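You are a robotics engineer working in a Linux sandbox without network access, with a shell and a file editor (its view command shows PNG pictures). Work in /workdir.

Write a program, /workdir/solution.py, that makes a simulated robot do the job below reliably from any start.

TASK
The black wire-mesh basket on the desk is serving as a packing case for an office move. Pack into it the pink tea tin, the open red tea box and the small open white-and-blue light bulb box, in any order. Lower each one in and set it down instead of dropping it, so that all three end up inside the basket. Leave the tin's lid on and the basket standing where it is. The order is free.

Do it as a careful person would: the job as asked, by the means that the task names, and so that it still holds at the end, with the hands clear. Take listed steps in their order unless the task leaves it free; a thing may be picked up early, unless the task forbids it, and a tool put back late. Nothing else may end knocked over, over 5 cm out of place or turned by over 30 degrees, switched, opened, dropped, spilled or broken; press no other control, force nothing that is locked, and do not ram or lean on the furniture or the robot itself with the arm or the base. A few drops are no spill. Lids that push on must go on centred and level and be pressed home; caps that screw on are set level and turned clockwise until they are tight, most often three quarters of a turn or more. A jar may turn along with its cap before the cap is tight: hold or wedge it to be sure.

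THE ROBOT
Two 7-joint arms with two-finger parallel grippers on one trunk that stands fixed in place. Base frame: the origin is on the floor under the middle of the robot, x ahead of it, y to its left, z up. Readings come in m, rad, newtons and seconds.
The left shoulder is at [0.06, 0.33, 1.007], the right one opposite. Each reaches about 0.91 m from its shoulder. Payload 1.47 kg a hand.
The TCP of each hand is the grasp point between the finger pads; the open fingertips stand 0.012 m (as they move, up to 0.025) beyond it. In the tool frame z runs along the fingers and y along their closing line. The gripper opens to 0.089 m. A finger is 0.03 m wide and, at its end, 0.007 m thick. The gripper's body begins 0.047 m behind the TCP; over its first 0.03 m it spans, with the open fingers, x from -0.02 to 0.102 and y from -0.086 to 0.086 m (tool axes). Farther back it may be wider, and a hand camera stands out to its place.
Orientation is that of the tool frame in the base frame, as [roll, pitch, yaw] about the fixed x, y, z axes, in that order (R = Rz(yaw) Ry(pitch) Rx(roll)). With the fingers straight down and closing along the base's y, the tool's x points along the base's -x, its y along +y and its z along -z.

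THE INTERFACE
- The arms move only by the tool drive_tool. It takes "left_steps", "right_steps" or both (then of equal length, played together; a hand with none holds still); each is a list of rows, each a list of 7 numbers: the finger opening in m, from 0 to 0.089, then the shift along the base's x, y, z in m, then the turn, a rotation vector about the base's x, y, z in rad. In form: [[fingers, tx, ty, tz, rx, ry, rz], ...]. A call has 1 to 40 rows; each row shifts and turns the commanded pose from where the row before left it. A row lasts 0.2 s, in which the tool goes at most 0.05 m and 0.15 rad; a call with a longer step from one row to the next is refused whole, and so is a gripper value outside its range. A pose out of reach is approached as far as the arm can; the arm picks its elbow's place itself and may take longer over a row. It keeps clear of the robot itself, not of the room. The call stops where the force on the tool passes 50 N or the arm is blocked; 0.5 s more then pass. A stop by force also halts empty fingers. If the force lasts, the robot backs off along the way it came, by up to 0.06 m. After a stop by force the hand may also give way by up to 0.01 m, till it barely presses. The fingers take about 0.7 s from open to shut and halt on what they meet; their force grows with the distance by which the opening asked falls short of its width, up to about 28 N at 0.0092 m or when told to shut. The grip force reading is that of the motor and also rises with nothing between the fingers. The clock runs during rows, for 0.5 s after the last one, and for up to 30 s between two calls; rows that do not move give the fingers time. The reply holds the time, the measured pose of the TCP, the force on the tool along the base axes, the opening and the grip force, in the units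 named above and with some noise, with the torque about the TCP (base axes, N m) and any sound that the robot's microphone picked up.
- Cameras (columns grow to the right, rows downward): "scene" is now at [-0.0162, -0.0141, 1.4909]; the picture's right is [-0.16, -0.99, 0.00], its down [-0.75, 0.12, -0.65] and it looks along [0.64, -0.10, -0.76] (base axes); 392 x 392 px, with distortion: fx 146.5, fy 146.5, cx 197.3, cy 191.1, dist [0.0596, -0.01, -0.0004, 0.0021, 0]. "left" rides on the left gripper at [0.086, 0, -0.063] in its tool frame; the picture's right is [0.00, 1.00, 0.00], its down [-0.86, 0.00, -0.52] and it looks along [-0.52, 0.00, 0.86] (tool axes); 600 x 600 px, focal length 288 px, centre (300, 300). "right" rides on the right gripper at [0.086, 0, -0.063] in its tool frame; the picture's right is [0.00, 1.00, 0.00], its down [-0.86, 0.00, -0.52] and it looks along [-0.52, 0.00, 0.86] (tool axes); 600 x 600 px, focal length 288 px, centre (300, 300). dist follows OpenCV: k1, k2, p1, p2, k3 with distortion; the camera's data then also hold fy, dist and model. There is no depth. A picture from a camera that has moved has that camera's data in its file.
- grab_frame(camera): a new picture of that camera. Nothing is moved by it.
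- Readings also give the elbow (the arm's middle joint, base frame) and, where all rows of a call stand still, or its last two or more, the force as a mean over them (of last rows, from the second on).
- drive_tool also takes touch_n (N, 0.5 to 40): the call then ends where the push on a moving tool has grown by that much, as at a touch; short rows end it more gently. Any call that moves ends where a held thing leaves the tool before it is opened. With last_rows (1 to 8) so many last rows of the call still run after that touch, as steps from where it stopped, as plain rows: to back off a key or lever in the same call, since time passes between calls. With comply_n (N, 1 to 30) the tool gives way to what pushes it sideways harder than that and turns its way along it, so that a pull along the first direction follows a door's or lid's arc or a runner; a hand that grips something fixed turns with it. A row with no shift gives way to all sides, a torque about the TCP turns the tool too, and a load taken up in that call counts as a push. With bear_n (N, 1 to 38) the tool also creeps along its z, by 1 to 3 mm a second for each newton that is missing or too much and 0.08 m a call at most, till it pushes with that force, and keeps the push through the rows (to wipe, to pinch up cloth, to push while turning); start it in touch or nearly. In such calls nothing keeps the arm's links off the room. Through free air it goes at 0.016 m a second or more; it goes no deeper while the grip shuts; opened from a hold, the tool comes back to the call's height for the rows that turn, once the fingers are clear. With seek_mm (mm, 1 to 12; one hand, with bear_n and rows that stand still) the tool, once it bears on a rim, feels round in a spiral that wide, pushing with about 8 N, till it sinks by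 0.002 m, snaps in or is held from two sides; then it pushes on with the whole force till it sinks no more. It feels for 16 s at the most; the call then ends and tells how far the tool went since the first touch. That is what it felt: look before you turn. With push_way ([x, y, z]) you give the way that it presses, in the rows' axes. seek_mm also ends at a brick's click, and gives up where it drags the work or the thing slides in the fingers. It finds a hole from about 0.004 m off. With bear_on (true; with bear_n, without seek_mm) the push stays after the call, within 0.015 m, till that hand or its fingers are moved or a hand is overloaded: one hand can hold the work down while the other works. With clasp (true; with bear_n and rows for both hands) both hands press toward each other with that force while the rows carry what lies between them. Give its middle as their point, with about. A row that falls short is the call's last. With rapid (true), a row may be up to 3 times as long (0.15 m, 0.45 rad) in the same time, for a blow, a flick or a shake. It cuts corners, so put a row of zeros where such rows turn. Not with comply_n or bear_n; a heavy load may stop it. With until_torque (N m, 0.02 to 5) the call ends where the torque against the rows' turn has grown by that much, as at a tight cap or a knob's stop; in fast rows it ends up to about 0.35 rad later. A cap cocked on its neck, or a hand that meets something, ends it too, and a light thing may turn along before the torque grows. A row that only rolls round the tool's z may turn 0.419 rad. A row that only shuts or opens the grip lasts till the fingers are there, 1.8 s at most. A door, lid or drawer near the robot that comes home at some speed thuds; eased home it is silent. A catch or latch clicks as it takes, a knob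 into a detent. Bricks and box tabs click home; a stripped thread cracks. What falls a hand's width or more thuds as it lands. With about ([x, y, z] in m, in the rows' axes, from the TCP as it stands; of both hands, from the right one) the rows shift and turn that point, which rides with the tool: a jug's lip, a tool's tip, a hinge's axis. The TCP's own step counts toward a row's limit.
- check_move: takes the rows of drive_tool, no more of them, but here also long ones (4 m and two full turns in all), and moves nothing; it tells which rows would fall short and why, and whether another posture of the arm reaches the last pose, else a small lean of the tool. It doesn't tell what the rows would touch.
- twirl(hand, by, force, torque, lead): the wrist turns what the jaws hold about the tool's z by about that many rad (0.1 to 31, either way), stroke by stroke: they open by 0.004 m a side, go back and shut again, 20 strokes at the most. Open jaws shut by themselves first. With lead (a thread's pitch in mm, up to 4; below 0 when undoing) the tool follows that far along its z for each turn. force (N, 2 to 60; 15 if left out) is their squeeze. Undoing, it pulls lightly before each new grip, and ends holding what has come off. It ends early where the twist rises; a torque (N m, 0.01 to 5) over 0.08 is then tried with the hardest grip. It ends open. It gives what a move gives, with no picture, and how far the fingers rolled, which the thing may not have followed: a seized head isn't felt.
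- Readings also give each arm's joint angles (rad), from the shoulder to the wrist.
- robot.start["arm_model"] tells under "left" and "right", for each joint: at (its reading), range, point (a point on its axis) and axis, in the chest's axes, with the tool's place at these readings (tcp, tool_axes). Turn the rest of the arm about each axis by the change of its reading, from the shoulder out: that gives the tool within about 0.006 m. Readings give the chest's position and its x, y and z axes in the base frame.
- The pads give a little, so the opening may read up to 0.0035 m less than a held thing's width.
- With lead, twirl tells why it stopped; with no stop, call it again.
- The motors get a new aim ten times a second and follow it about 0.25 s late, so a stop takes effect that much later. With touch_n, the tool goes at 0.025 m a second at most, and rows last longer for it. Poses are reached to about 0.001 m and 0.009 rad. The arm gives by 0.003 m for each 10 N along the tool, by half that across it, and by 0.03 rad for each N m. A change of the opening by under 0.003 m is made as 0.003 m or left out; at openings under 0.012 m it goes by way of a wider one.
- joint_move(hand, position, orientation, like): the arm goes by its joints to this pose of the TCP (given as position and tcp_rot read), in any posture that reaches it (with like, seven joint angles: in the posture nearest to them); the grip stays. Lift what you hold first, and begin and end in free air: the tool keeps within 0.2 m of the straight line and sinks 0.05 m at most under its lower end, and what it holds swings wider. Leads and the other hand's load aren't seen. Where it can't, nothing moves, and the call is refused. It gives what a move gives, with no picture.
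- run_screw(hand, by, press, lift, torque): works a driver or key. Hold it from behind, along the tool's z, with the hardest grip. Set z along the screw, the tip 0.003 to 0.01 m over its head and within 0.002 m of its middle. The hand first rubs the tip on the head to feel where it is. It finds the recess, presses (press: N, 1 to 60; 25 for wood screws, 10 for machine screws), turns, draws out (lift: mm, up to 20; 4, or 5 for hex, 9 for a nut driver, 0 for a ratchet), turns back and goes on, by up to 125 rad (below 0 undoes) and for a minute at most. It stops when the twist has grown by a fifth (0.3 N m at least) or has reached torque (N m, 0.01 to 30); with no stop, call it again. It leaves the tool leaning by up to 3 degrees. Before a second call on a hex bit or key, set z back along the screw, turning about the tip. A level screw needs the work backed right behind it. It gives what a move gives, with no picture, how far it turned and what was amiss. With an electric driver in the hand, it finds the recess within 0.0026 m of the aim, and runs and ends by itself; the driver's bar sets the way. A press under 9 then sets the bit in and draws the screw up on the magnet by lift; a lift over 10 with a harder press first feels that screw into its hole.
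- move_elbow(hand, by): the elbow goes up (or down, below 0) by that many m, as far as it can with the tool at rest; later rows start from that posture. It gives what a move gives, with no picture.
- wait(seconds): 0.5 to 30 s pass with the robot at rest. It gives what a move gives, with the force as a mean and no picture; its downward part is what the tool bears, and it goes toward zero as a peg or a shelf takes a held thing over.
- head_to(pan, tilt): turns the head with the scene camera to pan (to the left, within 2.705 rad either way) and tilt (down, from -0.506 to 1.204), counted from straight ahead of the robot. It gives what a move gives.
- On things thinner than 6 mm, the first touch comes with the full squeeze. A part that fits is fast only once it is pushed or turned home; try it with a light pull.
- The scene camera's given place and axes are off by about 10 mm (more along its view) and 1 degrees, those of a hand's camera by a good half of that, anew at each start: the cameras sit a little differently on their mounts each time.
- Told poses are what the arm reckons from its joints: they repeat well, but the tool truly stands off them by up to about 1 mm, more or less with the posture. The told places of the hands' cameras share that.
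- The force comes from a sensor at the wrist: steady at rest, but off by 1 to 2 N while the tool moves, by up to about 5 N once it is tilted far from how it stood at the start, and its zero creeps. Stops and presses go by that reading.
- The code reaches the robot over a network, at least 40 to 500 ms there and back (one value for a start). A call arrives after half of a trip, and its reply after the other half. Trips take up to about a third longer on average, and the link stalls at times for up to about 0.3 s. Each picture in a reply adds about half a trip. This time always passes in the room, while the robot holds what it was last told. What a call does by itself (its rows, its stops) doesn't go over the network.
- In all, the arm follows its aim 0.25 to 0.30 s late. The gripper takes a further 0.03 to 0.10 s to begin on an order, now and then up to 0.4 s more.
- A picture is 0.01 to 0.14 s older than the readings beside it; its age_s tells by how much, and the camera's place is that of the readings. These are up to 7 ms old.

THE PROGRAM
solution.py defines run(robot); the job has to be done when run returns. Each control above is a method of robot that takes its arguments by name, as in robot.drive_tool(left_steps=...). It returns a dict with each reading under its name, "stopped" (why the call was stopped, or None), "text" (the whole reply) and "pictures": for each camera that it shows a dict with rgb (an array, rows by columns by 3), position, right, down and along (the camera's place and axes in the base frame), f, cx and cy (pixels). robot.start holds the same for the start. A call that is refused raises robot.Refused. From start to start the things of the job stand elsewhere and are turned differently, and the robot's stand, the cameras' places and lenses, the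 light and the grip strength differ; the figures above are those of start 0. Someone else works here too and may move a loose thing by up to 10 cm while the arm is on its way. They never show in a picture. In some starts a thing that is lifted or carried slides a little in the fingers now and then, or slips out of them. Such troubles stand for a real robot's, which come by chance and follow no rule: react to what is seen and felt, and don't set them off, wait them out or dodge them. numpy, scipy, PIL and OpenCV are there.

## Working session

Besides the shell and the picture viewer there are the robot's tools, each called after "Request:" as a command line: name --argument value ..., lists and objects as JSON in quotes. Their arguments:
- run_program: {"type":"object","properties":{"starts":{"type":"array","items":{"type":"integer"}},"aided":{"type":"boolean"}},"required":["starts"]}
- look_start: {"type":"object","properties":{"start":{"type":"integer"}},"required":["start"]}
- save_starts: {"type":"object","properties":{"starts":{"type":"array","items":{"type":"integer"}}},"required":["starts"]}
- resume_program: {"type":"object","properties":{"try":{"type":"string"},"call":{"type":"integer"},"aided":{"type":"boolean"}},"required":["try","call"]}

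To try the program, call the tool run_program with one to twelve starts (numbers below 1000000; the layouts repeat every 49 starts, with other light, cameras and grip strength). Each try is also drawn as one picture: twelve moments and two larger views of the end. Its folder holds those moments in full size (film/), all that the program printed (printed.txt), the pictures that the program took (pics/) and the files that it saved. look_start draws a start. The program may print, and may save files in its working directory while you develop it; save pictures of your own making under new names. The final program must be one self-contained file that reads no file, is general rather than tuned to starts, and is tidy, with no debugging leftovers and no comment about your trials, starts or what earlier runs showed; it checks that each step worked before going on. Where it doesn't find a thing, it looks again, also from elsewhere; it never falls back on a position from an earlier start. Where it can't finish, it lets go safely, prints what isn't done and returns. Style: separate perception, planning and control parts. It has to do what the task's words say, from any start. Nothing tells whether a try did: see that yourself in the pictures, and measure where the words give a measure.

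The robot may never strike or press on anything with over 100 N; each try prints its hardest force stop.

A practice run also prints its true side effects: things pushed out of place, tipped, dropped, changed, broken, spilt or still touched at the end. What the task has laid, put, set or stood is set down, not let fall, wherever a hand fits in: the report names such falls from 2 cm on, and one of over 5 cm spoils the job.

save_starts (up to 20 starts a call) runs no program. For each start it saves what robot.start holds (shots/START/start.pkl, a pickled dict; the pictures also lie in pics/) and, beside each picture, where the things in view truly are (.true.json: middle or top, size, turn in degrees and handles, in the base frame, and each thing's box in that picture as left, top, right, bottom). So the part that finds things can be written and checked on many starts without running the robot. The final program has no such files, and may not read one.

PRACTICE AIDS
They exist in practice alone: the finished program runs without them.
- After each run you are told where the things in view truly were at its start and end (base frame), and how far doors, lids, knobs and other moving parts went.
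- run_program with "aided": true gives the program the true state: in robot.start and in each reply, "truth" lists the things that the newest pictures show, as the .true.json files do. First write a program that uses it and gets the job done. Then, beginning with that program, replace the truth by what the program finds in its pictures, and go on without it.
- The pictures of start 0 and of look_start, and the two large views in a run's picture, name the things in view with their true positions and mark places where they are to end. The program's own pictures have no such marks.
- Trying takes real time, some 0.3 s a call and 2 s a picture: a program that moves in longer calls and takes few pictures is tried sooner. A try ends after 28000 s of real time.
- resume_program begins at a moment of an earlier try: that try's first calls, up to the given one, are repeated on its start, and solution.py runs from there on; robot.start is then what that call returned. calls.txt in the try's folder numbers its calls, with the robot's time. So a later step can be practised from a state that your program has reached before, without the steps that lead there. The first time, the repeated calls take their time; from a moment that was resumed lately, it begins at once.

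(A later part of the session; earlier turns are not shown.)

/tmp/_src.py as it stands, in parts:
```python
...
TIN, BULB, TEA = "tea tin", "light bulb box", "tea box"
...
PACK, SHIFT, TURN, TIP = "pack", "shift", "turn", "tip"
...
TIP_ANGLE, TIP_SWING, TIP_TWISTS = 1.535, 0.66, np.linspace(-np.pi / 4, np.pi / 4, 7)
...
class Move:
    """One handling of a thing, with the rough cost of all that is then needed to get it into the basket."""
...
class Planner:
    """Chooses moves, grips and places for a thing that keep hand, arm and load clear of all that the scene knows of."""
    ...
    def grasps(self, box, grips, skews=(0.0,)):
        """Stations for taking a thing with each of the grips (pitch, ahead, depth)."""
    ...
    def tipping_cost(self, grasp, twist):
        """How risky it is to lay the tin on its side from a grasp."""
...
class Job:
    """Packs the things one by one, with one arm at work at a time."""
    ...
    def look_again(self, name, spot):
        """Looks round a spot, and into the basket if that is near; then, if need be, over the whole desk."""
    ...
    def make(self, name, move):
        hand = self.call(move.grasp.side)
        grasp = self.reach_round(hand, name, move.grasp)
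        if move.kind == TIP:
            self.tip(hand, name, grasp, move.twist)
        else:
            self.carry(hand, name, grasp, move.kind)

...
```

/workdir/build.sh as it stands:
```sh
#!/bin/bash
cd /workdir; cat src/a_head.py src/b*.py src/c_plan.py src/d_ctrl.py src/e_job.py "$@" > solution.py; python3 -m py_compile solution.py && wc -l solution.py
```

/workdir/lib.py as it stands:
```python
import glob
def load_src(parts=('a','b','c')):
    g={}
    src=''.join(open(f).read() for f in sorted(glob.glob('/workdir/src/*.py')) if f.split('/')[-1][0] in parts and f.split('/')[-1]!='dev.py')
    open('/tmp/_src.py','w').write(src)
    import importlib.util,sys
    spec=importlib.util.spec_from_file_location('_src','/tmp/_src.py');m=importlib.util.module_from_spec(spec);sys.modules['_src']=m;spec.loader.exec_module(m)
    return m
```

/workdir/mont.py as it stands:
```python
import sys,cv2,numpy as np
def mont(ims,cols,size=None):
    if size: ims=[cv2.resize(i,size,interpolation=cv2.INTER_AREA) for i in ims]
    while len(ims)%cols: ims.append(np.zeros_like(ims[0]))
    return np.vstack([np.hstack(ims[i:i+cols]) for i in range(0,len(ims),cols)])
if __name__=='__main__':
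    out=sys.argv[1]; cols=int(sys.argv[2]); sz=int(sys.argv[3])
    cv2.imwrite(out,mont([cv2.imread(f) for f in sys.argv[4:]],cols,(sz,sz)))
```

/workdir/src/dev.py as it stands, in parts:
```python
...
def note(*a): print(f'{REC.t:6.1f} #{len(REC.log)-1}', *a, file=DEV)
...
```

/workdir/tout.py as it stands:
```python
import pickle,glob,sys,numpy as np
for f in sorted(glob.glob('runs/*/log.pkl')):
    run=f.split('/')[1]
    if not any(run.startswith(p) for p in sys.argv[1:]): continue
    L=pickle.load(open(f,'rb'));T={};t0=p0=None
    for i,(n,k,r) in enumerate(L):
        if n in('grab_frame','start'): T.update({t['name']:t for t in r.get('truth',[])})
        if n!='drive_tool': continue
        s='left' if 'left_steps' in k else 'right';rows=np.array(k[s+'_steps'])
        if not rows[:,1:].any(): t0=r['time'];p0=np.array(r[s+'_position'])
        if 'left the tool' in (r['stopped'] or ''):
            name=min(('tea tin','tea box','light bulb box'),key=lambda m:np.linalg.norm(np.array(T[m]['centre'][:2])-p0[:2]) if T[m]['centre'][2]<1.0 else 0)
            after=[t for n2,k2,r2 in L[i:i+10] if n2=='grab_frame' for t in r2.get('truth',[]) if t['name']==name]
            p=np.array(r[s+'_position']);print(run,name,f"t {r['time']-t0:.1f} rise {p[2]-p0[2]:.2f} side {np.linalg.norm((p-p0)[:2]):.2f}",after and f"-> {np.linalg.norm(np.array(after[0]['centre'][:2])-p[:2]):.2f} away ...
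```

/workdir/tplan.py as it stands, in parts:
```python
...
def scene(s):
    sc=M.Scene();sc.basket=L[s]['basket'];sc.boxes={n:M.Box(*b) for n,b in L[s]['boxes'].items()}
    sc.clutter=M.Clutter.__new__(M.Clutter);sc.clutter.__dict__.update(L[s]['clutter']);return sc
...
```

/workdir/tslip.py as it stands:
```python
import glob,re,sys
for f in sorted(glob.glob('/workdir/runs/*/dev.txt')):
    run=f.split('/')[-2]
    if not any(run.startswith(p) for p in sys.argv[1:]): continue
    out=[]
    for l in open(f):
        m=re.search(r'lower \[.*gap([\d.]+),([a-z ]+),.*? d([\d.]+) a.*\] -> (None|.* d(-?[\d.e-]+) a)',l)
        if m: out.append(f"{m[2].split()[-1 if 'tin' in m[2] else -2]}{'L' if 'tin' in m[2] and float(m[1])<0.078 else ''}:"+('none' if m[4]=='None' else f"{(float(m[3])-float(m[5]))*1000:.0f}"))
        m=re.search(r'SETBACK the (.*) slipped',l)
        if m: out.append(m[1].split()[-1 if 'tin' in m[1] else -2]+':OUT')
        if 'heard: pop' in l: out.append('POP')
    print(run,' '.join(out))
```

```bash
cd /workdir && ls runs/022_start14/film runs/022_start14/pics | head -80; python3 tslip.py 022; python3 tout.py 022; grep -h "STOP\|heard" runs/022_*/dev.txt | cut -c1-150
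```

```text
runs/022_start14/film:
00_0s.png
01_13s.png
02_45s.png
03_60s.png
04_73s.png
05_94s.png
06_111s.png
07_137s.png
08_158s.png
09_180s.png
10_220s.png
11_241s.png

runs/022_start14/pics:
000_left.json
000_left.png
000_right.json
000_right.png
000_scene.json
000_scene.png
004_right.json
004_right.png
007_right.json
007_right.png
009_right.json
009_right.png
011_right.json
011_right.png
015_left.json
015_left.png
018_left.json
018_left.png
020_left.json
020_left.png
022_left.json
022_left.png
028_right.json
028_right.png
030_right.json
030_right.png
036_left.json
036_left.png
038_left.json
038_left.png
041_left.json
041_left.png
046_right.json
046_right.png
049_right.json
049_right.png
051_right.json
051_right.png
057_right.json
057_right.png
066_right.json
066_right.png
069_right.json
069_right.png
072_right.json
072_right.png
075_right.json
075_right.png
077_right.json
077_right.png
082_right.json
082_right.png
091_right.json
091_right.png
093_right.json
093_right.png
096_right.json
096_right.png
099_right.json
099_right.png
101_right.json
101_right.png
108_right.json
108_right.png
110_right.json
022_start14 bulb:-0 tea:11 tinL:6
022_start16 bulb:-1 tinL:2 tea:1 tea:-2
022_start18 bulb:-0 tea:3 tinL:-1
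022_start19 bulb:-0 tinL:-2 tea:-5
022_start21 bulb:13 bulb:4 tea:7 tinL:5
022_start23 bulb:0 tinL:0 tinL:-1 tea:1 tea:-4
022_start26 bulb:2 tinL:2 tea:-6
022_start27 bulb:-1 tinL:-1 tea:0 tea:-2
022_start28 bulb:1 tinL:-1 tea:-5
022_start29 bulb:-1 tinL:2 tea:-6
022_start4 bulb:4 bulb:6 tea:8 tin:OUT tinL:5
022_start8 bulb:1 bulb:-1 tin:OUT tin:OUT tinL:4 tea:-2
022_start4 tea tin t 1.9 rise 0.12 side 0.00 -> 0.04 away tilt 88 z 0.789
022_start8 tea tin t 1.7 rise 0.11 side 0.00 -> 0.02 away tilt 88 z 0.789
022_start8 tea tin t 1.4 rise 0.10 side 0.00 -> 0.01 away tilt 88 z 0.789
 257.8 #102 STOP stopped in row 5 (right hand): the held thing left the tool; the commanded pose is now the measured one
 217.6 #94 STOP stopped in row 5 (right hand): the held thing left the tool; the commanded pose is now the measured one
 249.1 #111 STOP stopped in row 4 (right hand): the held thing left the tool; the commanded pose is now the measured one
```

View /workdir/runs/022_start14/film.png

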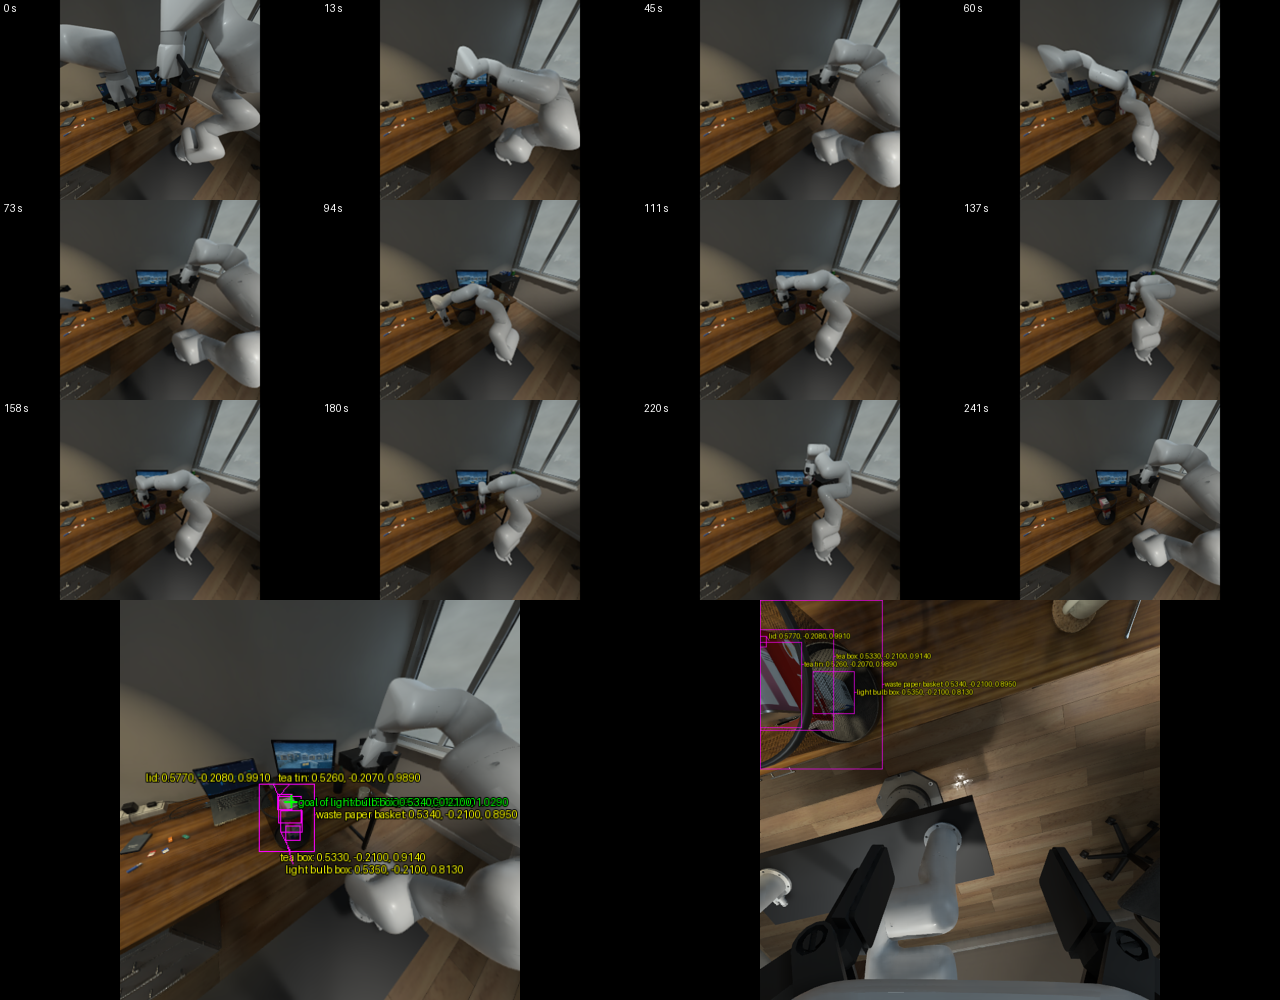

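```bash
cd /workdir && mkdir -p devx && cat > devx/lay.py <<'EOF'


# ---- practice prelude: lay the bulb box on its side first
_survey = Job.survey
def survey(self):
    _survey(self)
    if getattr(self, 'laid', False): return
    self.laid = True
    rng = np.random.default_rng(int(abs(self.scene.basket).sum() * 1e4))
    for attempt in range(3):
        pl = Planner(self.scene, BULB); box = self.scene.boxes[BULB]
        grips = [(way * pitch, -way * 0.008, 0.012) for way in (-1, 1) for pitch in (0.22, 0.44)]
        moves = [Move(TIP, g, 0.0, tw) for g in pl.grasps(box, grips) for tw in TIP_TWISTS if pl.tipping_cost(g, tw) < 5]
        m = moves[rng.integers(len(moves))]
        try: self.make(BULB, m); break
        except Setback as s:
            self.look_again(BULB, s.spot)
            if self.scene.boxes[BULB].size[2] < 0.1: break
    xy = self.scene.boxes.pop(BULB).xy
    note('PRELUDE DONE')
    self.look_again(BULB, xy)
Job.survey = survey
EOF
./build.sh src/dev.py devx/lay.py
```

```text
1569 solution.py
```

Request:
run_program --starts '[30,32,33,34,35,3,9,22]' --aided true

```text
start 30: the program ran to its end; ended at 606 s after 237 calls; force stops 0; side effects: none; picture: runs/023_start30/film.png
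truly, at the start (base frame, m): tea tin middle [0.682, -0.384, 0.806], turned -49.0 degrees; waste paper basket middle [0.667, 0.128, 0.895], turned -99.0 degrees; tea box middle [0.509, -0.353, 0.789], turned 10.0 degrees; light bulb box middle [0.612, 0.341, 0.809], turned -61.0 degrees
truly, at the end (base frame, m): tea tin middle [0.668, 0.121, 0.912], turned -3.0 degrees; waste paper basket middle [0.667, 0.128, 0.895], turned -99.0 degrees; tea box middle [0.669, 0.123, 0.99], turned -92.0 degrees; light bulb box middle [0.669, 0.129, 0.816], turned -1.0 degrees
truly, parts that move: camera card door turns from 0 (shut) to 110 (open) degrees: 0 at the start, 0 to 0 on the way, 0 at the end; shutter button slides from 0 (shut) to 2 (open) mm: -0 at the start, -0 to -0 on the way, -0 at the end; camera view key slides from 0 (shut) to 1 (open) mm: -0 at the start, -0 to -0 on the way, -0 at the end; camera thumb wheel turns from 0 (shut) to 360 (open) degrees: -0 at the start, -0 to -0 on the way, -0 at the end; touchpad slides from 0 (shut) to 1 (open) mm: -0 at the start, -0 to -0 on the way, -0 at the end; control key slides from 0 (shut) to 1 (open) mm: -0 at the start, -0 to -0 on the way, -0 at the end; function key slides from 0 (shut) to 1 (open) mm: -0 at the start, -0 to -0 on the way, -0 at the end; menu key slides from 0 (shut) to 1 (open) mm: -0 at the start, -0 to -0 on the way, -0 at the end
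Looking again: the light bulb box is not where it was.
Looking again: the light bulb box is not where it was.
Looking again: the tea tin slipped out of the fingers.
Looking again: the tea box slipped out of the fingers.

start 32: the program ran to its end; ended at 423 s after 165 calls; force stops 0; side effects: none; picture: runs/023_start32/film.png
truly, at the start (base frame, m): tea tin middle [0.588, -0.142, 0.806], turned 106.0 degrees; waste paper basket middle [0.504, 0.168, 0.895], turned -13.0 degrees; tea box middle [0.426, -0.025, 0.789], turned 2.0 degrees; light bulb box middle [0.636, 0.521, 0.809], turned -130.0 degrees; lid middle [0.588, -0.142, 0.857], turned 106.0 degrees
truly, at the end (base frame, m): tea tin middle [0.497, 0.171, 0.912], turned -9.0 degrees; waste paper basket middle [0.504, 0.168, 0.895], turned -13.0 degrees; tea box middle [0.499, 0.17, 0.99], turned -1.0 degrees; light bulb box middle [0.505, 0.17, 0.816], turned -1.0 degrees
truly, parts that move: shutter button slides from 0 (shut) to 2 (open) mm: -0 at the start, -0 to -0 on the way, -0 at the end; camera card door turns from 0 (shut) to 110 (open) degrees: 0 at the start, 0 to 0 on the way, 0 at the end; camera view key slides from 0 (shut) to 1 (open) mm: -0 at the start, -0 to -0 on the way, -0 at the end; camera thumb wheel turns from 0 (shut) to 360 (open) degrees: -0 at the start, -0 to -0 on the way, -0 at the end; camera erase key slides from 0 (shut) to 1 (open) mm: -0 at the start, -0 to -0 on the way, -0 at the end; top pedestal drawer slides from 0 (shut) to 455 (open) mm: 0 at the start, 0 to 0 on the way, 0 at the end; touchpad slides from 0 (shut) to 1 (open) mm: -0 at the start, -0 to -0 on the way, -0 at the end; alt key slides from 0 (shut)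 to 1 (open) mm: -0 at the start, -0 to -0 on the way, -0 at the end
Looking again: the light bulb box is not where it was.

start 33: the program ran to its end; ended at 361 s after 153 calls; force stops 0; side effects: none; picture: runs/023_start33/film.png
truly, at the start (base frame, m): tea tin middle [0.587, -0.337, 0.806], turned -145.0 degrees; waste paper basket middle [0.605, 0.05, 0.895], turned -81.0 degrees; tea box middle [0.428, -0.333, 0.789], turned 123.0 degrees; light bulb box middle [0.573, 0.435, 0.809], turned -82.0 degrees
truly, at the end (base frame, m): tea tin middle [0.608, 0.048, 0.912], turned 90.0 degrees; waste paper basket middle [0.605, 0.05, 0.895], turned -81.0 degrees; tea box middle [0.606, 0.047, 0.99], turned -180.0 degrees; light bulb box middle [0.607, 0.052, 0.816], turned 89.0 degrees
truly, parts that move: shutter button slides from 0 (shut) to 2 (open) mm: -0 at the start, -0 to -0 on the way, -0 at the end; camera card door turns from 0 (shut) to 110 (open) degrees: 0 at the start, 0 to 0 on the way, 0 at the end; camera view key slides from 0 (shut) to 1 (open) mm: -0 at the start, -0 to -0 on the way, -0 at the end; camera thumb wheel turns from 0 (shut) to 360 (open) degrees: -0 at the start, -0 to -0 on the way, -0 at the end; top pedestal drawer slides from 0 (shut) to 455 (open) mm: 0 at the start, 0 to 0 on the way, 0 at the end; touchpad slides from 0 (shut) to 1 (open) mm: -0 at the start, -0 to -0 on the way, -0 at the end; control key slides from 0 (shut) to 1 (open) mm: -0 at the start, -0 to -0 on the way, -0 at the end; function key slides from 0 (shut) to 1 (open) mm: -0 at the start, -0 to -0 on the way, -0 at the end

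start 34: the program ran to its end; ended at 310 s after 133 calls; force stops 0; side effects: none; picture: runs/023_start34/film.png
truly, at the start (base frame, m): tea tin middle [0.584, 0.023, 0.806], turned 17.0 degrees; waste paper basket middle [0.582, 0.353, 0.895], turned -98.0 degrees; tea box middle [0.5, -0.191, 0.789], turned 129.0 degrees; light bulb box middle [0.583, 0.581, 0.809], turned -141.0 degrees
truly, at the end (base frame, m): tea tin middle [0.58, 0.356, 0.909], turned 41.0 degrees; waste paper basket middle [0.582, 0.353, 0.895], turned -98.0 degrees; tea box middle [0.582, 0.359, 0.987], turned 119.0 degrees; light bulb box middle [0.583, 0.355, 0.813], turned 31.0 degrees; lid middle [0.555, 0.4, 0.909], turned 41.0 degrees
truly, parts that move: camera card door turns from 0 (shut) to 110 (open) degrees: 0 at the start, 0 to 0 on the way, 0 at the end; camera thumb wheel turns from 0 (shut) to 360 (open) degrees: -0 at the start, -0 to -0 on the way, -0 at the end; shutter button slides from 0 (shut) to 2 (open) mm: -0 at the start, -0 to -0 on the way, -0 at the end; camera power dial turns from 0 (shut) to 60 (open) degrees: 0 at the start, 0 to 0 on the way, 0 at the end; top pedestal drawer slides from 0 (shut) to 455 (open) mm: 0 at the start, 0 to 0 on the way, 0 at the end; camera view key slides from 0 (shut) to 1 (open) mm: -0 at the start, -0 to -0 on the way, -0 at the end; camera erase key slides from 0 (shut) to 1 (open) mm: -0 at the start, -0 to -0 on the way, -0 at the end; touchpad slides from 0 (shut) to 1 (open) mm: -0 at the start, -0 to -0 on the way, -0 at the end

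start 35: the program ran to its end; ended at 308 s after 134 calls; force stops 0; side effects: none; picture: runs/023_start35/film.png
truly, at the start (base frame, m): tea tin middle [0.535, -0.547, 0.806], turned -166.0 degrees; waste paper basket middle [0.506, -0.052, 0.895], turned -80.0 degrees; tea box middle [0.427, -0.335, 0.789], turned -143.0 degrees; light bulb box middle [0.591, 0.155, 0.809], turned -12.0 degrees
truly, at the end (base frame, m): tea tin middle [0.517, -0.049, 0.912], turned 28.0 degrees; waste paper basket middle [0.506, -0.052, 0.895], turned -80.0 degrees; tea box middle [0.517, -0.05, 0.99], turned -60.0 degrees; light bulb box middle [0.514, -0.047, 0.816], turned -150.0 degrees
truly, parts that move: touchpad slides from 0 (shut) to 1 (open) mm: -0 at the start, -0 to -0 on the way, -0 at the end; control key slides from 0 (shut) to 1 (open) mm: -0 at the start, -0 to -0 on the way, -0 at the end; function key slides from 0 (shut) to 1 (open) mm: -0 at the start, -0 to -0 on the way, -0 at the end; menu key slides from 0 (shut) to 1 (open) mm: -0 at the start, -0 to -0 on the way, -0 at the end; alt key slides from 0 (shut) to 1 (open) mm: -0 at the start, -0 to -0 on the way, -0 at the end; shift key slides from 0 (shut) to 1 (open) mm: -0 at the start, -0 to -0 on the way, -0 at the end; letter z key slides from 0 (shut) to 1 (open) mm: -0 at the start, -0 to -0 on the way, -0 at the end; letter x key slides from 0 (shut) to 1 (open) mm: -0 at the start, -0 to -0 on the way, -0 at the end

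start 3: the program ran to its end; ended at 311 s after 134 calls; force stops 0; side effects: none; picture: runs/023_start3/film.png
truly, at the start (base frame, m): tea tin middle [0.6, -0.397, 0.806], turned -39.0 degrees; waste paper basket middle [0.571, 0.043, 0.895], turned -27.0 degrees; tea box middle [0.455, -0.318, 0.789], turned -17.0 degrees; light bulb box middle [0.484, 0.359, 0.809], turned 108.0 degrees
truly, at the end (base frame, m): tea tin middle [0.574, 0.045, 0.912], turned 1.0 degrees; waste paper basket middle [0.571, 0.043, 0.895], turned -27.0 degrees; tea box middle [0.573, 0.044, 0.99], turned 92.0 degrees; light bulb box middle [0.573, 0.045, 0.816], turned -179.0 degrees
truly, parts that move: camera card door turns from 0 (shut) to 110 (open) degrees: 0 at the start, 0 to 0 on the way, 0 at the end; shutter button slides from 0 (shut) to 2 (open) mm: -0 at the start, -0 to -0 on the way, -0 at the end; camera view key slides from 0 (shut) to 1 (open) mm: -0 at the start, -0 to -0 on the way, -0 at the end; camera thumb wheel turns from 0 (shut) to 360 (open) degrees: -0 at the start, -0 to -0 on the way, -0 at the end; control key slides from 0 (shut) to 1 (open) mm: -0 at the start, -0 to -0 on the way, -0 at the end; function key slides from 0 (shut) to 1 (open) mm: -0 at the start, -0 to -0 on the way, -0 at the end; touchpad slides from 0 (shut) to 1 (open) mm: -0 at the start, -0 to -0 on the way, -0 at the end; menu key slides from 0 (shut) to 1 (open) mm: -0 at the start, -0 to -0 on the way, -0 at the end

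start 9: the program ran to its end; ended at 461 s after 190 calls; force stops 0; side effects: none; picture: runs/023_start9/film.png
truly, at the start (base frame, m): tea tin middle [0.662, -0.269, 0.806], turned -103.0 degrees; waste paper basket middle [0.537, 0.032, 0.895], turned 89.0 degrees; tea box middle [0.488, -0.38, 0.789], turned 50.0 degrees; light bulb box middle [0.554, 0.413, 0.809], turned -27.0 degrees
truly, at the end (base frame, m): tea tin middle [0.535, 0.034, 0.909], turned 126.0 degrees; waste paper basket middle [0.537, 0.032, 0.895], turned 89.0 degrees; tea box middle [0.537, 0.034, 0.987], turned -1.0 degrees; light bulb box middle [0.537, 0.032, 0.813], turned -90.0 degrees
truly, parts that move: camera card door turns from 0 (shut) to 110 (open) degrees: 0 at the start, 0 to 0 on the way, 0 at the end; camera thumb wheel turns from 0 (shut) to 360 (open) degrees: -0 at the start, -0 to -0 on the way, -0 at the end; top pedestal drawer slides from 0 (shut) to 455 (open) mm: 0 at the start, 0 to 0 on the way, 0 at the end; camera view key slides from 0 (shut) to 1 (open) mm: -0 at the start, -0 to -0 on the way, -0 at the end; shutter button slides from 0 (shut) to 2 (open) mm: -0 at the start, -0 to -0 on the way, -0 at the end; camera erase key slides from 0 (shut) to 1 (open) mm: -0 at the start, -0 to -0 on the way, -0 at the end; camera power dial turns from 0 (shut) to 60 (open) degrees: 0 at the start, 0 to 0 on the way, 0 at the end; touchpad slides from 0 (shut) to 1 (open) mm: -0 at the start, -0 to -0 on the way, -0 at the end
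Looking again: the light bulb box is not where it was.
Looking again: the light bulb box is not where it was.
Looking again: the light bulb box is not where it was.
Looking again: the light bulb box is not where it was.

start 22: the program ran to its end; ended at 396 s after 149 calls; force stops 0; side effects: none; picture: runs/023_start22/film.png
truly, at the start (base frame, m): tea tin middle [0.614, -0.124, 0.806], turned -108.0 degrees; waste paper basket middle [0.589, 0.12, 0.895], turned 108.0 degrees; tea box middle [0.453, -0.184, 0.789], turned 135.0 degrees; light bulb box middle [0.407, 0.353, 0.809], turned -62.0 degrees
truly, at the end (base frame, m): tea tin middle [0.59, 0.119, 0.912], turned 67.0 degrees; waste paper basket middle [0.589, 0.12, 0.895], turned 108.0 degrees; tea box middle [0.59, 0.12, 0.99], turned 89.0 degrees; light bulb box middle [0.59, 0.119, 0.813], turned -90.0 degrees
truly, parts that move: camera card door turns from 0 (shut) to 110 (open) degrees: 0 at the start, 0 to 0 on the way, 0 at the end; top pedestal drawer slides from 0 (shut) to 455 (open) mm: 0 at the start, 0 to 0 on the way, 0 at the end; camera view key slides from 0 (shut) to 1 (open) mm: -0 at the start, -0 to -0 on the way, -0 at the end; shutter button slides from 0 (shut) to 2 (open) mm: -0 at the start, -0 to -0 on the way, -0 at the end; camera thumb wheel turns from 0 (shut) to 360 (open) degrees: -0 at the start, -0 to -0 on the way, -0 at the end; camera erase key slides from 0 (shut) to 1 (open) mm: -0 at the start, -0 to -0 on the way, -0 at the end; camera power dial turns from 0 (shut) to 60 (open) degrees: 0 at the start, 0 to 0 on the way, 0 at the end; touchpad slides from 0 (shut) to 1 (open) mm: -0 at the start, -0 to -0 on the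 way, -0 at the end
Looking again: the light bulb box is not where it was.
```

```bash
cd /workdir && for s in 9 30 32 22; do echo == $s; grep -v "cand\|locate \[tea" runs/023_start$s/dev.txt | sed -n '/PRELUDE/,/tea tin,tip/p' | grep "next_move\|SETBACK\|locate\|seek\|lower\|False" | cut -c1-220; done
```

```text
== 9
  91.1 #39 follow_basket [0.2] -> False [0.537 0.034]
  91.1 #39 seek [light bulb box,[[0.34,0.77],[0.263,0.763]],0.7] -> None Box(0.520,0.512,108,h0.062,b0.750) err[-1.  3.] tilt90 z0.781
  91.1 #39 next_move [] -> [light bulb box,turn tw0.00 c5.1 left[ 0.509  0.545  0.792  1.881 -0.65 ] d0.0200 a0.035 cost2.5] 
  99.3 #42 locate [light bulb box] -> [Box(0.521,0.512,106,h0.062,b0.750),0.001,1.112] 
 103.9 #44 locate [light bulb box] -> [Box(0.519,0.512,111,h0.062,b0.750),0.002,0.757] 
 108.0 #46 locate [light bulb box] -> [Box(0.530,0.501,116,h0.062,b0.750),0.015,0.649] 
 108.0 #46 refit [light bulb box] -> False Box(0.519,0.512,111,h0.062,b0.750) err[-2.  3.] tilt90 z0.781
 112.0 #47 SETBACK the light bulb box is not where it was [0.519 0.512]
 122.1 #53 follow_basket [0.2] -> False [0.537 0.034]
 122.1 #53 locate [light bulb box] -> [Box(0.520,0.512,108,h0.062,b0.750),0.001,1.238] 
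 122.1 #53 next_move [] -> [light bulb box,turn tw0.00 c5.1 left[ 0.509  0.545  0.792  1.881 -0.65 ] d0.0200 a0.035 cost2.5] 
 130.5 #56 locate [light bulb box] -> [Box(0.521,0.512,107,h0.062,b0.750),0.001,1.143] 
 135.3 #58 locate [light bulb box] -> [Box(0.519,0.512,110,h0.062,b0.750),0.002,0.775] 
 139.2 #60 locate [light bulb box] -> [Box(0.536,0.488,114,h0.062,b0.750),0.029,0.783] 
 139.2 #60 refit [light bulb box] -> False Box(0.519,0.512,110,h0.062,b0.750) err[-2.  3.] tilt90 z0.781
 143.4 #61 SETBACK the light bulb box is not where it was [0.519 0.512]
 153.4 #67 follow_basket [0.2] -> False [0.537 0.034]
 153.4 #67 locate [light bulb box] -> [Box(0.520,0.512,108,h0.062,b0.750),0.001,1.233] 
 153.4 #67 next_move [] -> [light bulb box,turn tw0.00 c5.1 left[ 0.509  0.545  0.792  1.884 -0.65 ] d0.0200 a0.035 cost2.5] 
 161.8 #70 locate [light bulb box] -> [Box(0.521,0.512,107,h0.062,b0.750),0.001,1.113] 
 166.6 #72 locate [light bulb box] -> [Box(0.519,0.512,111,h0.062,b0.750),0.001,0.748] 
 170.4 #74 locate [light bulb box] -> [Box(0.536,0.492,115,h0.062,b0.750),0.026,0.739] 
 170.4 #74 refit [light bulb box] -> False Box(0.519,0.512,111,h0.062,b0.750) err[-2.  3.] tilt90 z0.781
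 174.4 #75 SETBACK the light bulb box is not where it was [0.519 0.512]
 184.1 #81 follow_basket [0.2] -> False [0.537 0.034]
 184.1 #81 locate [light bulb box] -> [Box(0.520,0.512,108,h0.062,b0.750),0.001,1.228] 
 184.1 #81 next_move [] -> [light bulb box,turn tw0.00 c5.1 left[ 0.509  0.545  0.792  1.881 -0.65 ] d0.0200 a0.035 cost2.5] 
 192.4 #84 locate [light bulb box] -> [Box(0.521,0.512,106,h0.062,b0.750),0.001,1.117] 
 197.1 #86 locate [light bulb box] -> [Box(0.519,0.512,111,h0.062,b0.750),0.002,0.847] 
 200.9 #88 locate [light bulb box] -> [Box(0.537,0.491,116,h0.062,b0.750),0.028,0.735] 
 200.9 #88 refit [light bulb box] -> False Box(0.519,0.512,111,h0.062,b0.750) err[-2.  3.] tilt90 z0.781
 205.1 #89 SETBACK the light bulb box is not where it was [0.519 0.512]
 215.8 #95 follow_basket [0.2] -> False [0.537 0.034]
 215.8 #95 locate [light bulb box] -> [Box(0.520,0.512,108,h0.062,b0.750),0.001,1.244] 
 215.8 #95 next_move [] -> [light bulb box,turn tw0.00 c5.1 left[ 0.51   0.545  0.792  1.877 -0.65 ] d0.0200 a0.035 cost2.5] 
 225.1 #98 locate [light bulb box] -> [Box(0.521,0.512,106,h0.062,b0.750),0.001,1.136] 
 229.8 #100 locate [light bulb box] -> [Box(0.519,0.512,110,h0.062,b0.750),0.001,0.861] 
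 233.6 #102 locate [light bulb box] -> [Box(0.525,0.501,111,h0.062,b0.750),0.013,0.662] 
 264.8 #108 lower [left@[0.533 0.548 0.85 ] gap0.0608,light bulb box,left[ 0.532  0.548  0.844 -0.788  0.921] d0.0240 a-0.011 cost2.6,True] -> left[ 0.533  0.548  0.85  -0.788  0.921] d0.0177 a-0.011 cost2.6 
 272.4 #114 locate [light bulb box] -> [Box(0.542,0.541,-46,h0.118,b0.750),0.002,1.133] 
 272.4 #114 next_move [] -> [light bulb box,pack tw0.00 c1.0 left[ 0.542  0.541  0.836 -0.8    0.25 ] d0.0320 a0.000 cost0.5] 
 278.3 #117 locate [light bulb box] -> [Box(0.542,0.542,-45,h0.118,b0.750),0.001,1.084] 
 282.9 #119 locate [light bulb box] -> [Box(0.543,0.542,-44,h0.118,b0.750),0.001,0.982] 
 287.1 #121 locate [light bulb box] -> [Box(0.543,0.542,-46,h0.118,b0.750),0.0,0.884] 
 299.2 #125 follow_basket [0.11] -> False [0.537 0.034]
 317.5 #128 lower [left@[0.538 0.033 0.841] gap0.0603,light bulb box,left[0.537 0.034 0.841 1.571 0.25 ] d0.0320 a0.000 cost0.5,False] -> left[0.538 0.033 0.841 1.571 0.25 ] d0.0318 a0.000 cost0.5 
 325.1 #134 locate [light bulb box] -> [Box(0.536,0.034,89,h0.118,b0.755),0.002,0.832] 
 325.1 #134 next_move [] -> [tea tin,tip tw0.00 c2.6 right[ 0.665 -0.257  0.857  1.351 -0.   ] d0.0090 a0.012 cost1.0] 
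== 30
  90.5 #39 follow_basket [0.2] -> False [0.668 0.129]
  90.5 #39 seek [light bulb box,[[0.34,0.773],[0.047,0.547]],0.7] -> None Box(0.524,0.296,28,h0.062,b0.750) err[ 1. -0.] tilt90 z0.781
  90.5 #39 next_move [] -> [light bulb box,turn tw0.00 c6.2 left[ 0.555  0.312  0.792  0.481 -0.65 ] d0.0200 a0.035 cost3.4] 
  98.8 #42 locate [light bulb box] -> [Box(0.523,0.297,28,h0.062,b0.750),0.001,1.145] 
 103.8 #44 locate [light bulb box] -> [Box(0.524,0.296,28,h0.062,b0.750),0.001,0.952] 
 107.8 #46 locate [light bulb box] -> [Box(0.400,0.362,23,h0.062,b0.750),0.14,0.911] 
 107.8 #46 refit [light bulb box] -> False Box(0.524,0.296,28,h0.062,b0.750) err[1. 0.] tilt90 z0.781
 112.0 #47 SETBACK the light bulb box is not where it was [0.524 0.296]
 122.0 #53 follow_basket [0.2] -> False [0.668 0.129]
 122.0 #53 locate [light bulb box] -> [Box(0.524,0.296,27,h0.062,b0.750),0.0,1.094] 
 122.0 #53 next_move [] -> [light bulb box,turn tw0.00 c6.2 left[ 0.555  0.312  0.792  0.474 -0.65 ] d0.0200 a0.035 cost3.5] 
 130.0 #56 locate [light bulb box] -> [Box(0.524,0.297,28,h0.062,b0.750),0.001,1.132] 
 135.1 #58 locate [light bulb box] -> [Box(0.524,0.296,28,h0.062,b0.750),0.001,0.937] 
 139.3 #60 locate [light bulb box] -> [Box(0.524,0.294,31,h0.062,b0.750),0.002,0.437] 
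 139.3 #60 refit [light bulb box] -> False Box(0.524,0.296,28,h0.062,b0.750) err[ 1. -0.] tilt90 z0.781
 143.7 #61 SETBACK the light bulb box is not where it was [0.524 0.296]
 152.8 #67 follow_basket [0.2] -> False [0.668 0.129]
 152.8 #67 locate [light bulb box] -> [Box(0.524,0.296,27,h0.062,b0.750),0.0,1.102] 
 152.8 #67 next_move [] -> [light bulb box,turn tw0.00 c6.2 left[ 0.555  0.312  0.792  0.474 -0.65 ] d0.0200 a0.035 cost3.5] 
 160.7 #70 locate [light bulb box] -> [Box(0.524,0.297,28,h0.062,b0.750),0.001,1.156] 
 165.7 #72 locate [light bulb box] -> [Box(0.524,0.296,28,h0.062,b0.750),0.001,0.968] 
 169.8 #74 locate [light bulb box] -> [Box(0.525,0.293,33,h0.062,b0.750),0.004,0.576] 
 198.4 #80 lower [left@[0.556 0.37  0.853] gap0.0605,light bulb box,left[ 0.555  0.37   0.844 -1.14   0.921] d0.0240 a-0.011 cost2.8,True] -> left[ 0.556  0.37   0.853 -1.14   0.921] d0.0148 a-0.011 cost2.8 
 206.5 #86 locate [light bulb box] -> [Box(0.563,0.346,-65,h0.118,b0.750),0.014,0.641] 
 206.5 #86 next_move [] -> [light bulb box,pack tw0.00 c1.2 left[ 0.563  0.346  0.836 -1.14   0.25 ] d0.0320 a0.000 cost0.4] 
 211.9 #89 locate [light bulb box] -> [Box(0.564,0.345,-66,h0.118,b0.750),0.001,0.808] 
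 216.7 #91 locate [light bulb box] -> [Box(0.568,0.347,-65,h0.118,b0.750),0.005,0.829] 
 221.1 #93 locate [light bulb box] -> [Box(0.572,0.343,-65,h0.118,b0.750),0.006,0.719] 
 233.0 #97 follow_basket [0.11] -> False [0.668 0.129]
 252.1 #100 lower [left@[0.668 0.129 0.841] gap0.0628,light bulb box,left[0.668 0.129 0.841 1.571 0.25 ] d0.0320 a0.000 cost0.8,True] -> left[0.668 0.129 0.841 1.571 0.25 ] d0.0317 a0.000 cost0.8 
 260.9 #106 locate [light bulb box] -> [Box(0.666,0.127,87,h0.118,b0.755),0.003,0.592] 
 260.9 #106 next_move [] -> [tea tin,tip tw0.26 c5.8 right[ 0.692 -0.376  0.857  0.693 -0.   ] d0.0090 a0.012 cost1.1] 
== 32
  97.0 #39 follow_basket [0.2] -> False [0.505 0.169]
  97.0 #39 seek [light bulb box,[[0.34,0.792],[0.317,0.817]],0.7] -> None Box(0.545,0.567,154,h0.062,b0.750) err[-0.  1.] tilt90 z0.781
  97.0 #39 next_move [] -> [light bulb box,turn tw0.00 c4.7 left[ 0.576  0.552  0.792 -0.462 -0.65 ] d0.0200 a0.035 cost2.3] 
 106.6 #42 locate [light bulb box] -> [Box(0.545,0.567,154,h0.062,b0.750),0.001,0.943] 
 111.4 #44 locate [light bulb box] -> [Box(0.604,0.557,152,h0.062,b0.750),0.059,0.743] 
 111.4 #44 refit [light bulb box] -> False Box(0.545,0.567,154,h0.062,b0.750) err[-59.  13.] tilt90 z0.781
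 115.2 #45 SETBACK the light bulb box is not where it was [0.545 0.567]
 124.4 #51 follow_basket [0.2] -> False [0.505 0.169]
 124.4 #51 locate [light bulb box] -> [Box(0.603,0.557,152,h0.062,b0.750),0.058,1.161] 
 124.4 #51 refit [light bulb box] -> False Box(0.545,0.567,154,h0.062,b0.750) err[-59.  13.] tilt90 z0.781
 124.4 #51 seek [light bulb box,[[0.34,0.795],[0.317,0.817]],0.7] -> None Box(0.603,0.557,151,h0.062,b0.750) err[-1.  3.] tilt90 z0.781
 124.4 #51 next_move [] -> [light bulb box,shift tw0.00 c10.7 left[ 0.603  0.557  0.78  -0.498  0.   ] d0.0320 a0.000 cost0.2] 
 132.7 #54 locate [light bulb box] -> [Box(0.605,0.556,151,h0.062,b0.750),0.002,1.118] 
 137.3 #56 locate [light bulb box] -> [Box(0.605,0.556,152,h0.062,b0.750),0.0,1.066] 
 141.6 #58 locate [light bulb box] -> [Box(0.605,0.555,152,h0.062,b0.750),0.0,1.046] 
 171.5 #64 lower [left@[0.6   0.56  0.785] gap0.0605,light bulb box,left[ 0.6    0.56   0.78  -1.397  0.   ] d0.0320 a0.000 cost2.5,True] -> left[ 0.6    0.56   0.785 -1.397  0.   ] d0.0272 a0.000 cost2.5 
 179.9 #70 locate [light bulb box] -> [Box(0.600,0.560,-80,h0.062,b0.750),0.001,1.182] 
 179.9 #70 next_move [] -> [light bulb box,turn tw0.00 c4.7 left[ 0.606  0.526  0.792 -1.394 -0.65 ] d0.0200 a0.035 cost2.3] 
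 186.4 #73 locate [light bulb box] -> [Box(0.600,0.560,-80,h0.062,b0.750),0.001,1.135] 
 191.0 #75 locate [light bulb box] -> [Box(0.601,0.559,-80,h0.062,b0.750),0.001,1.142] 
 194.9 #77 locate [light bulb box] -> [Box(0.600,0.558,-79,h0.062,b0.750),0.001,0.81] 
 222.2 #83 lower [left@[0.593 0.529 0.856] gap0.0605,light bulb box,left[ 0.593  0.528  0.844 -0.862  0.921] d0.0240 a-0.011 cost2.4,True] -> left[ 0.593  0.529  0.856 -0.862  0.921] d0.0120 a-0.011 cost2.4 
 230.4 #89 locate [light bulb box] -> [Box(0.598,0.520,-48,h0.118,b0.750),0.003,0.629] 
 230.4 #89 next_move [] -> [light bulb box,pack tw0.00 c0.8 left[ 0.598  0.52   0.836 -0.842  0.25 ] d0.0320 a0.000 cost0.4] 
 236.0 #92 locate [light bulb box] -> [Box(0.602,0.524,-50,h0.118,b0.750),0.006,0.696] 
 240.7 #94 locate [light bulb box] -> [Box(0.602,0.523,-49,h0.118,b0.750),0.001,0.707] 
 245.2 #96 locate [light bulb box] -> [Box(0.606,0.519,-48,h0.118,b0.750),0.005,0.537] 
 256.3 #100 follow_basket [0.11] -> False [0.505 0.169]
 274.8 #103 lower [left@[0.505 0.168 0.842] gap0.0628,light bulb box,left[0.505 0.169 0.841 1.571 0.25 ] d0.0320 a0.000 cost0.4,True] -> left[0.505 0.168 0.842 1.571 0.25 ] d0.0312 a0.000 cost0.4 
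 282.5 #109 locate [light bulb box] -> [Box(0.506,0.170,89,h0.118,b0.755),0.002,0.529] 
 282.5 #109 next_move [] -> [tea tin,tip tw0.00 c3.3 right[ 0.586 -0.131  0.857  1.883 -0.   ] d0.0090 a0.012 cost0.9] 
== 22
  93.7 #39 follow_basket [0.2] -> False [0.59 0.12]
  93.7 #39 seek [light bulb box,[[0.34,0.686],[0.201,0.701]],0.7] -> None Box(0.437,0.453,74,h0.062,b0.750) err[1. 2.] tilt90 z0.781
  93.7 #39 next_move [] -> [light bulb box,turn tw0.00 c5.1 left[ 0.447  0.487  0.792  1.29  -0.65 ] d0.0200 a0.035 cost2.6] 
 105.0 #42 locate [light bulb box] -> [Box(0.438,0.455,73,h0.062,b0.750),0.002,0.843] 
 110.5 #44 locate [light bulb box] -> [Box(0.435,0.456,76,h0.062,b0.750),0.003,0.698] 
 114.7 #46 locate [light bulb box] -> [Box(0.429,0.441,66,h0.062,b0.750),0.016,0.73] 
 114.7 #46 refit [light bulb box] -> False Box(0.435,0.456,76,h0.062,b0.750) err[-1.  5.] tilt90 z0.781
 119.7 #47 SETBACK the light bulb box is not where it was [0.435 0.456]
 130.3 #53 follow_basket [0.2] -> False [0.59 0.12]
 130.3 #53 locate [light bulb box] -> [Box(0.437,0.453,74,h0.062,b0.750),0.003,1.25] 
 130.3 #53 next_move [] -> [light bulb box,turn tw0.00 c5.1 left[ 0.447  0.487  0.792  1.29  -0.65 ] d0.0200 a0.035 cost2.6] 
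 142.0 #56 locate [light bulb box] -> [Box(0.438,0.455,72,h0.062,b0.750),0.002,0.841] 
 147.4 #58 locate [light bulb box] -> [Box(0.435,0.456,76,h0.062,b0.750),0.003,0.722] 
 151.6 #60 locate [light bulb box] -> [Box(0.430,0.442,67,h0.062,b0.750),0.015,0.66] 
 181.9 #66 lower [left@[0.474 0.489 0.85 ] gap0.0608,light bulb box,left[ 0.473  0.488  0.844 -0.857  0.921] d0.0240 a-0.011 cost2.5,True] -> left[ 0.474  0.489  0.85  -0.857  0.921] d0.0179 a-0.011 cost2.5 
 190.2 #72 locate [light bulb box] -> [Box(0.484,0.480,-49,h0.118,b0.750),0.003,1.137] 
 190.2 #72 next_move [] -> [light bulb box,pack tw0.00 c0.9 left[ 0.484  0.48   0.836 -0.857  0.25 ] d0.0320 a0.000 cost0.4] 
 195.5 #75 locate [light bulb box] -> [Box(0.484,0.480,-50,h0.118,b0.750),0.001,0.903] 
 200.3 #77 locate [light bulb box] -> [Box(0.484,0.480,-49,h0.118,b0.750),0.001,0.85] 
 204.7 #79 locate [light bulb box] -> [Box(0.484,0.480,-49,h0.118,b0.750),0.0,0.97] 
 216.1 #83 follow_basket [0.11] -> False [0.59 0.12]
 235.2 #86 lower [left@[0.591 0.121 0.841] gap0.0605,light bulb box,left[0.59  0.12  0.841 1.571 0.25 ] d0.0320 a0.000 cost0.4,True] -> left[0.591 0.121 0.841 1.571 0.25 ] d0.0321 a0.000 cost0.4 
 243.4 #92 locate [light bulb box] -> [Box(0.589,0.122,90,h0.118,b0.755),0.002,0.669] 
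 243.4 #92 next_move [] -> [tea tin,tip tw0.26 c3.9 right[ 0.618 -0.113  0.857 -1.873  0.   ] d0.0090 a-0.012 cost1.2] 
```

```bash
cd /workdir && cat runs.py; echo ----; cat ds2.py; echo ----; cat lib.py | sed -n 8,60p
```

```text
import pickle,glob,cv2,numpy as np
def shots(run):
    """list of dicts: side, pic (with rgb), reading, truth"""
    log=pickle.load(open(f'/workdir/runs/{run}/log.pkl','rb'))
    files=[f for f in sorted(glob.glob(f'/workdir/runs/{run}/pics/*.png')) if not f.split('/')[-1].startswith('000')]
    out=[];last=log[0][2]
    for n,k,r in log:
        if n=='grab_frame':
            f=files[len(out)];assert k['camera'] in f
            pic=dict(r['pictures'][k['camera']]);pic['rgb']=cv2.imread(f)[...,::-1].copy()
            out.append(dict(side=k['camera'],pic=pic,reading=last,truth={t['name']:t for t in r.get('truth',[])},file=f))
        elif 'time' in r: last=r
    return out
----
import glob,pickle,os,numpy as np,cv2
from runs import shots
from lib import load_src
from mont import mont
M=load_src()
CAL=pickle.load(open('cal2.pkl','rb')) if os.path.exists('cal2.pkl') else {}
def views(run):
    S=shots(run)
    for s in S:
        s['gap']=s['reading'][s['side']+'_finger_gap'];s['view']=M.View(s['pic'],s['gap']);s['tcp']=np.array(s['reading'][s['side']+'_position'])
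    for side in M.SIDES:
        if (run,side) not in CAL:
            vs=[s['view'] for s in S[:8] if s['side']==side];CAL[run,side]=(M.calibrate(vs),M.colour_cast(vs));pickle.dump(CAL,open('cal2.pkl','wb'))
        for s in S:
            if s['side']==side: s['view'].seat(CAL[run,side][0]);s['view'].cast=CAL[run,side][1]
    return S
def stage(s,n):
    t=s['truth'].get(n)
    if not t or np.linalg.norm(np.array(t['centre'][:2])-s['tcp'][:2])>0.13 or t['centre'][2]>1.05: return None
    h=s['tcp'][2]-t['foot_top_z'][1]
    return ('in ' if t['foot_top_z'][0]>0.753 else '')+('hover' if 0.08<h<0.135 else 'pre' if 0.015<h<0.06 else 'grasp' if h<0 else 'high')
def draw(im,v,o,place,col=(0,255,0)):
    a,b=[v.project(M.placed(e,np.array([place])))[0] for e in o.ends]
    for p,q in zip(a,b): cv2.line(im,tuple((p*16).clip(-1e6,1e6).astype(int).tolist()),tuple((q*16).clip(-1e6,1e6).astype(int).tolist()),col,1,cv2.LINE_AA,4)
def gam(im,g=0.6): return (255*(im/255.)**g).astype(np.uint8)
----
    return m
```

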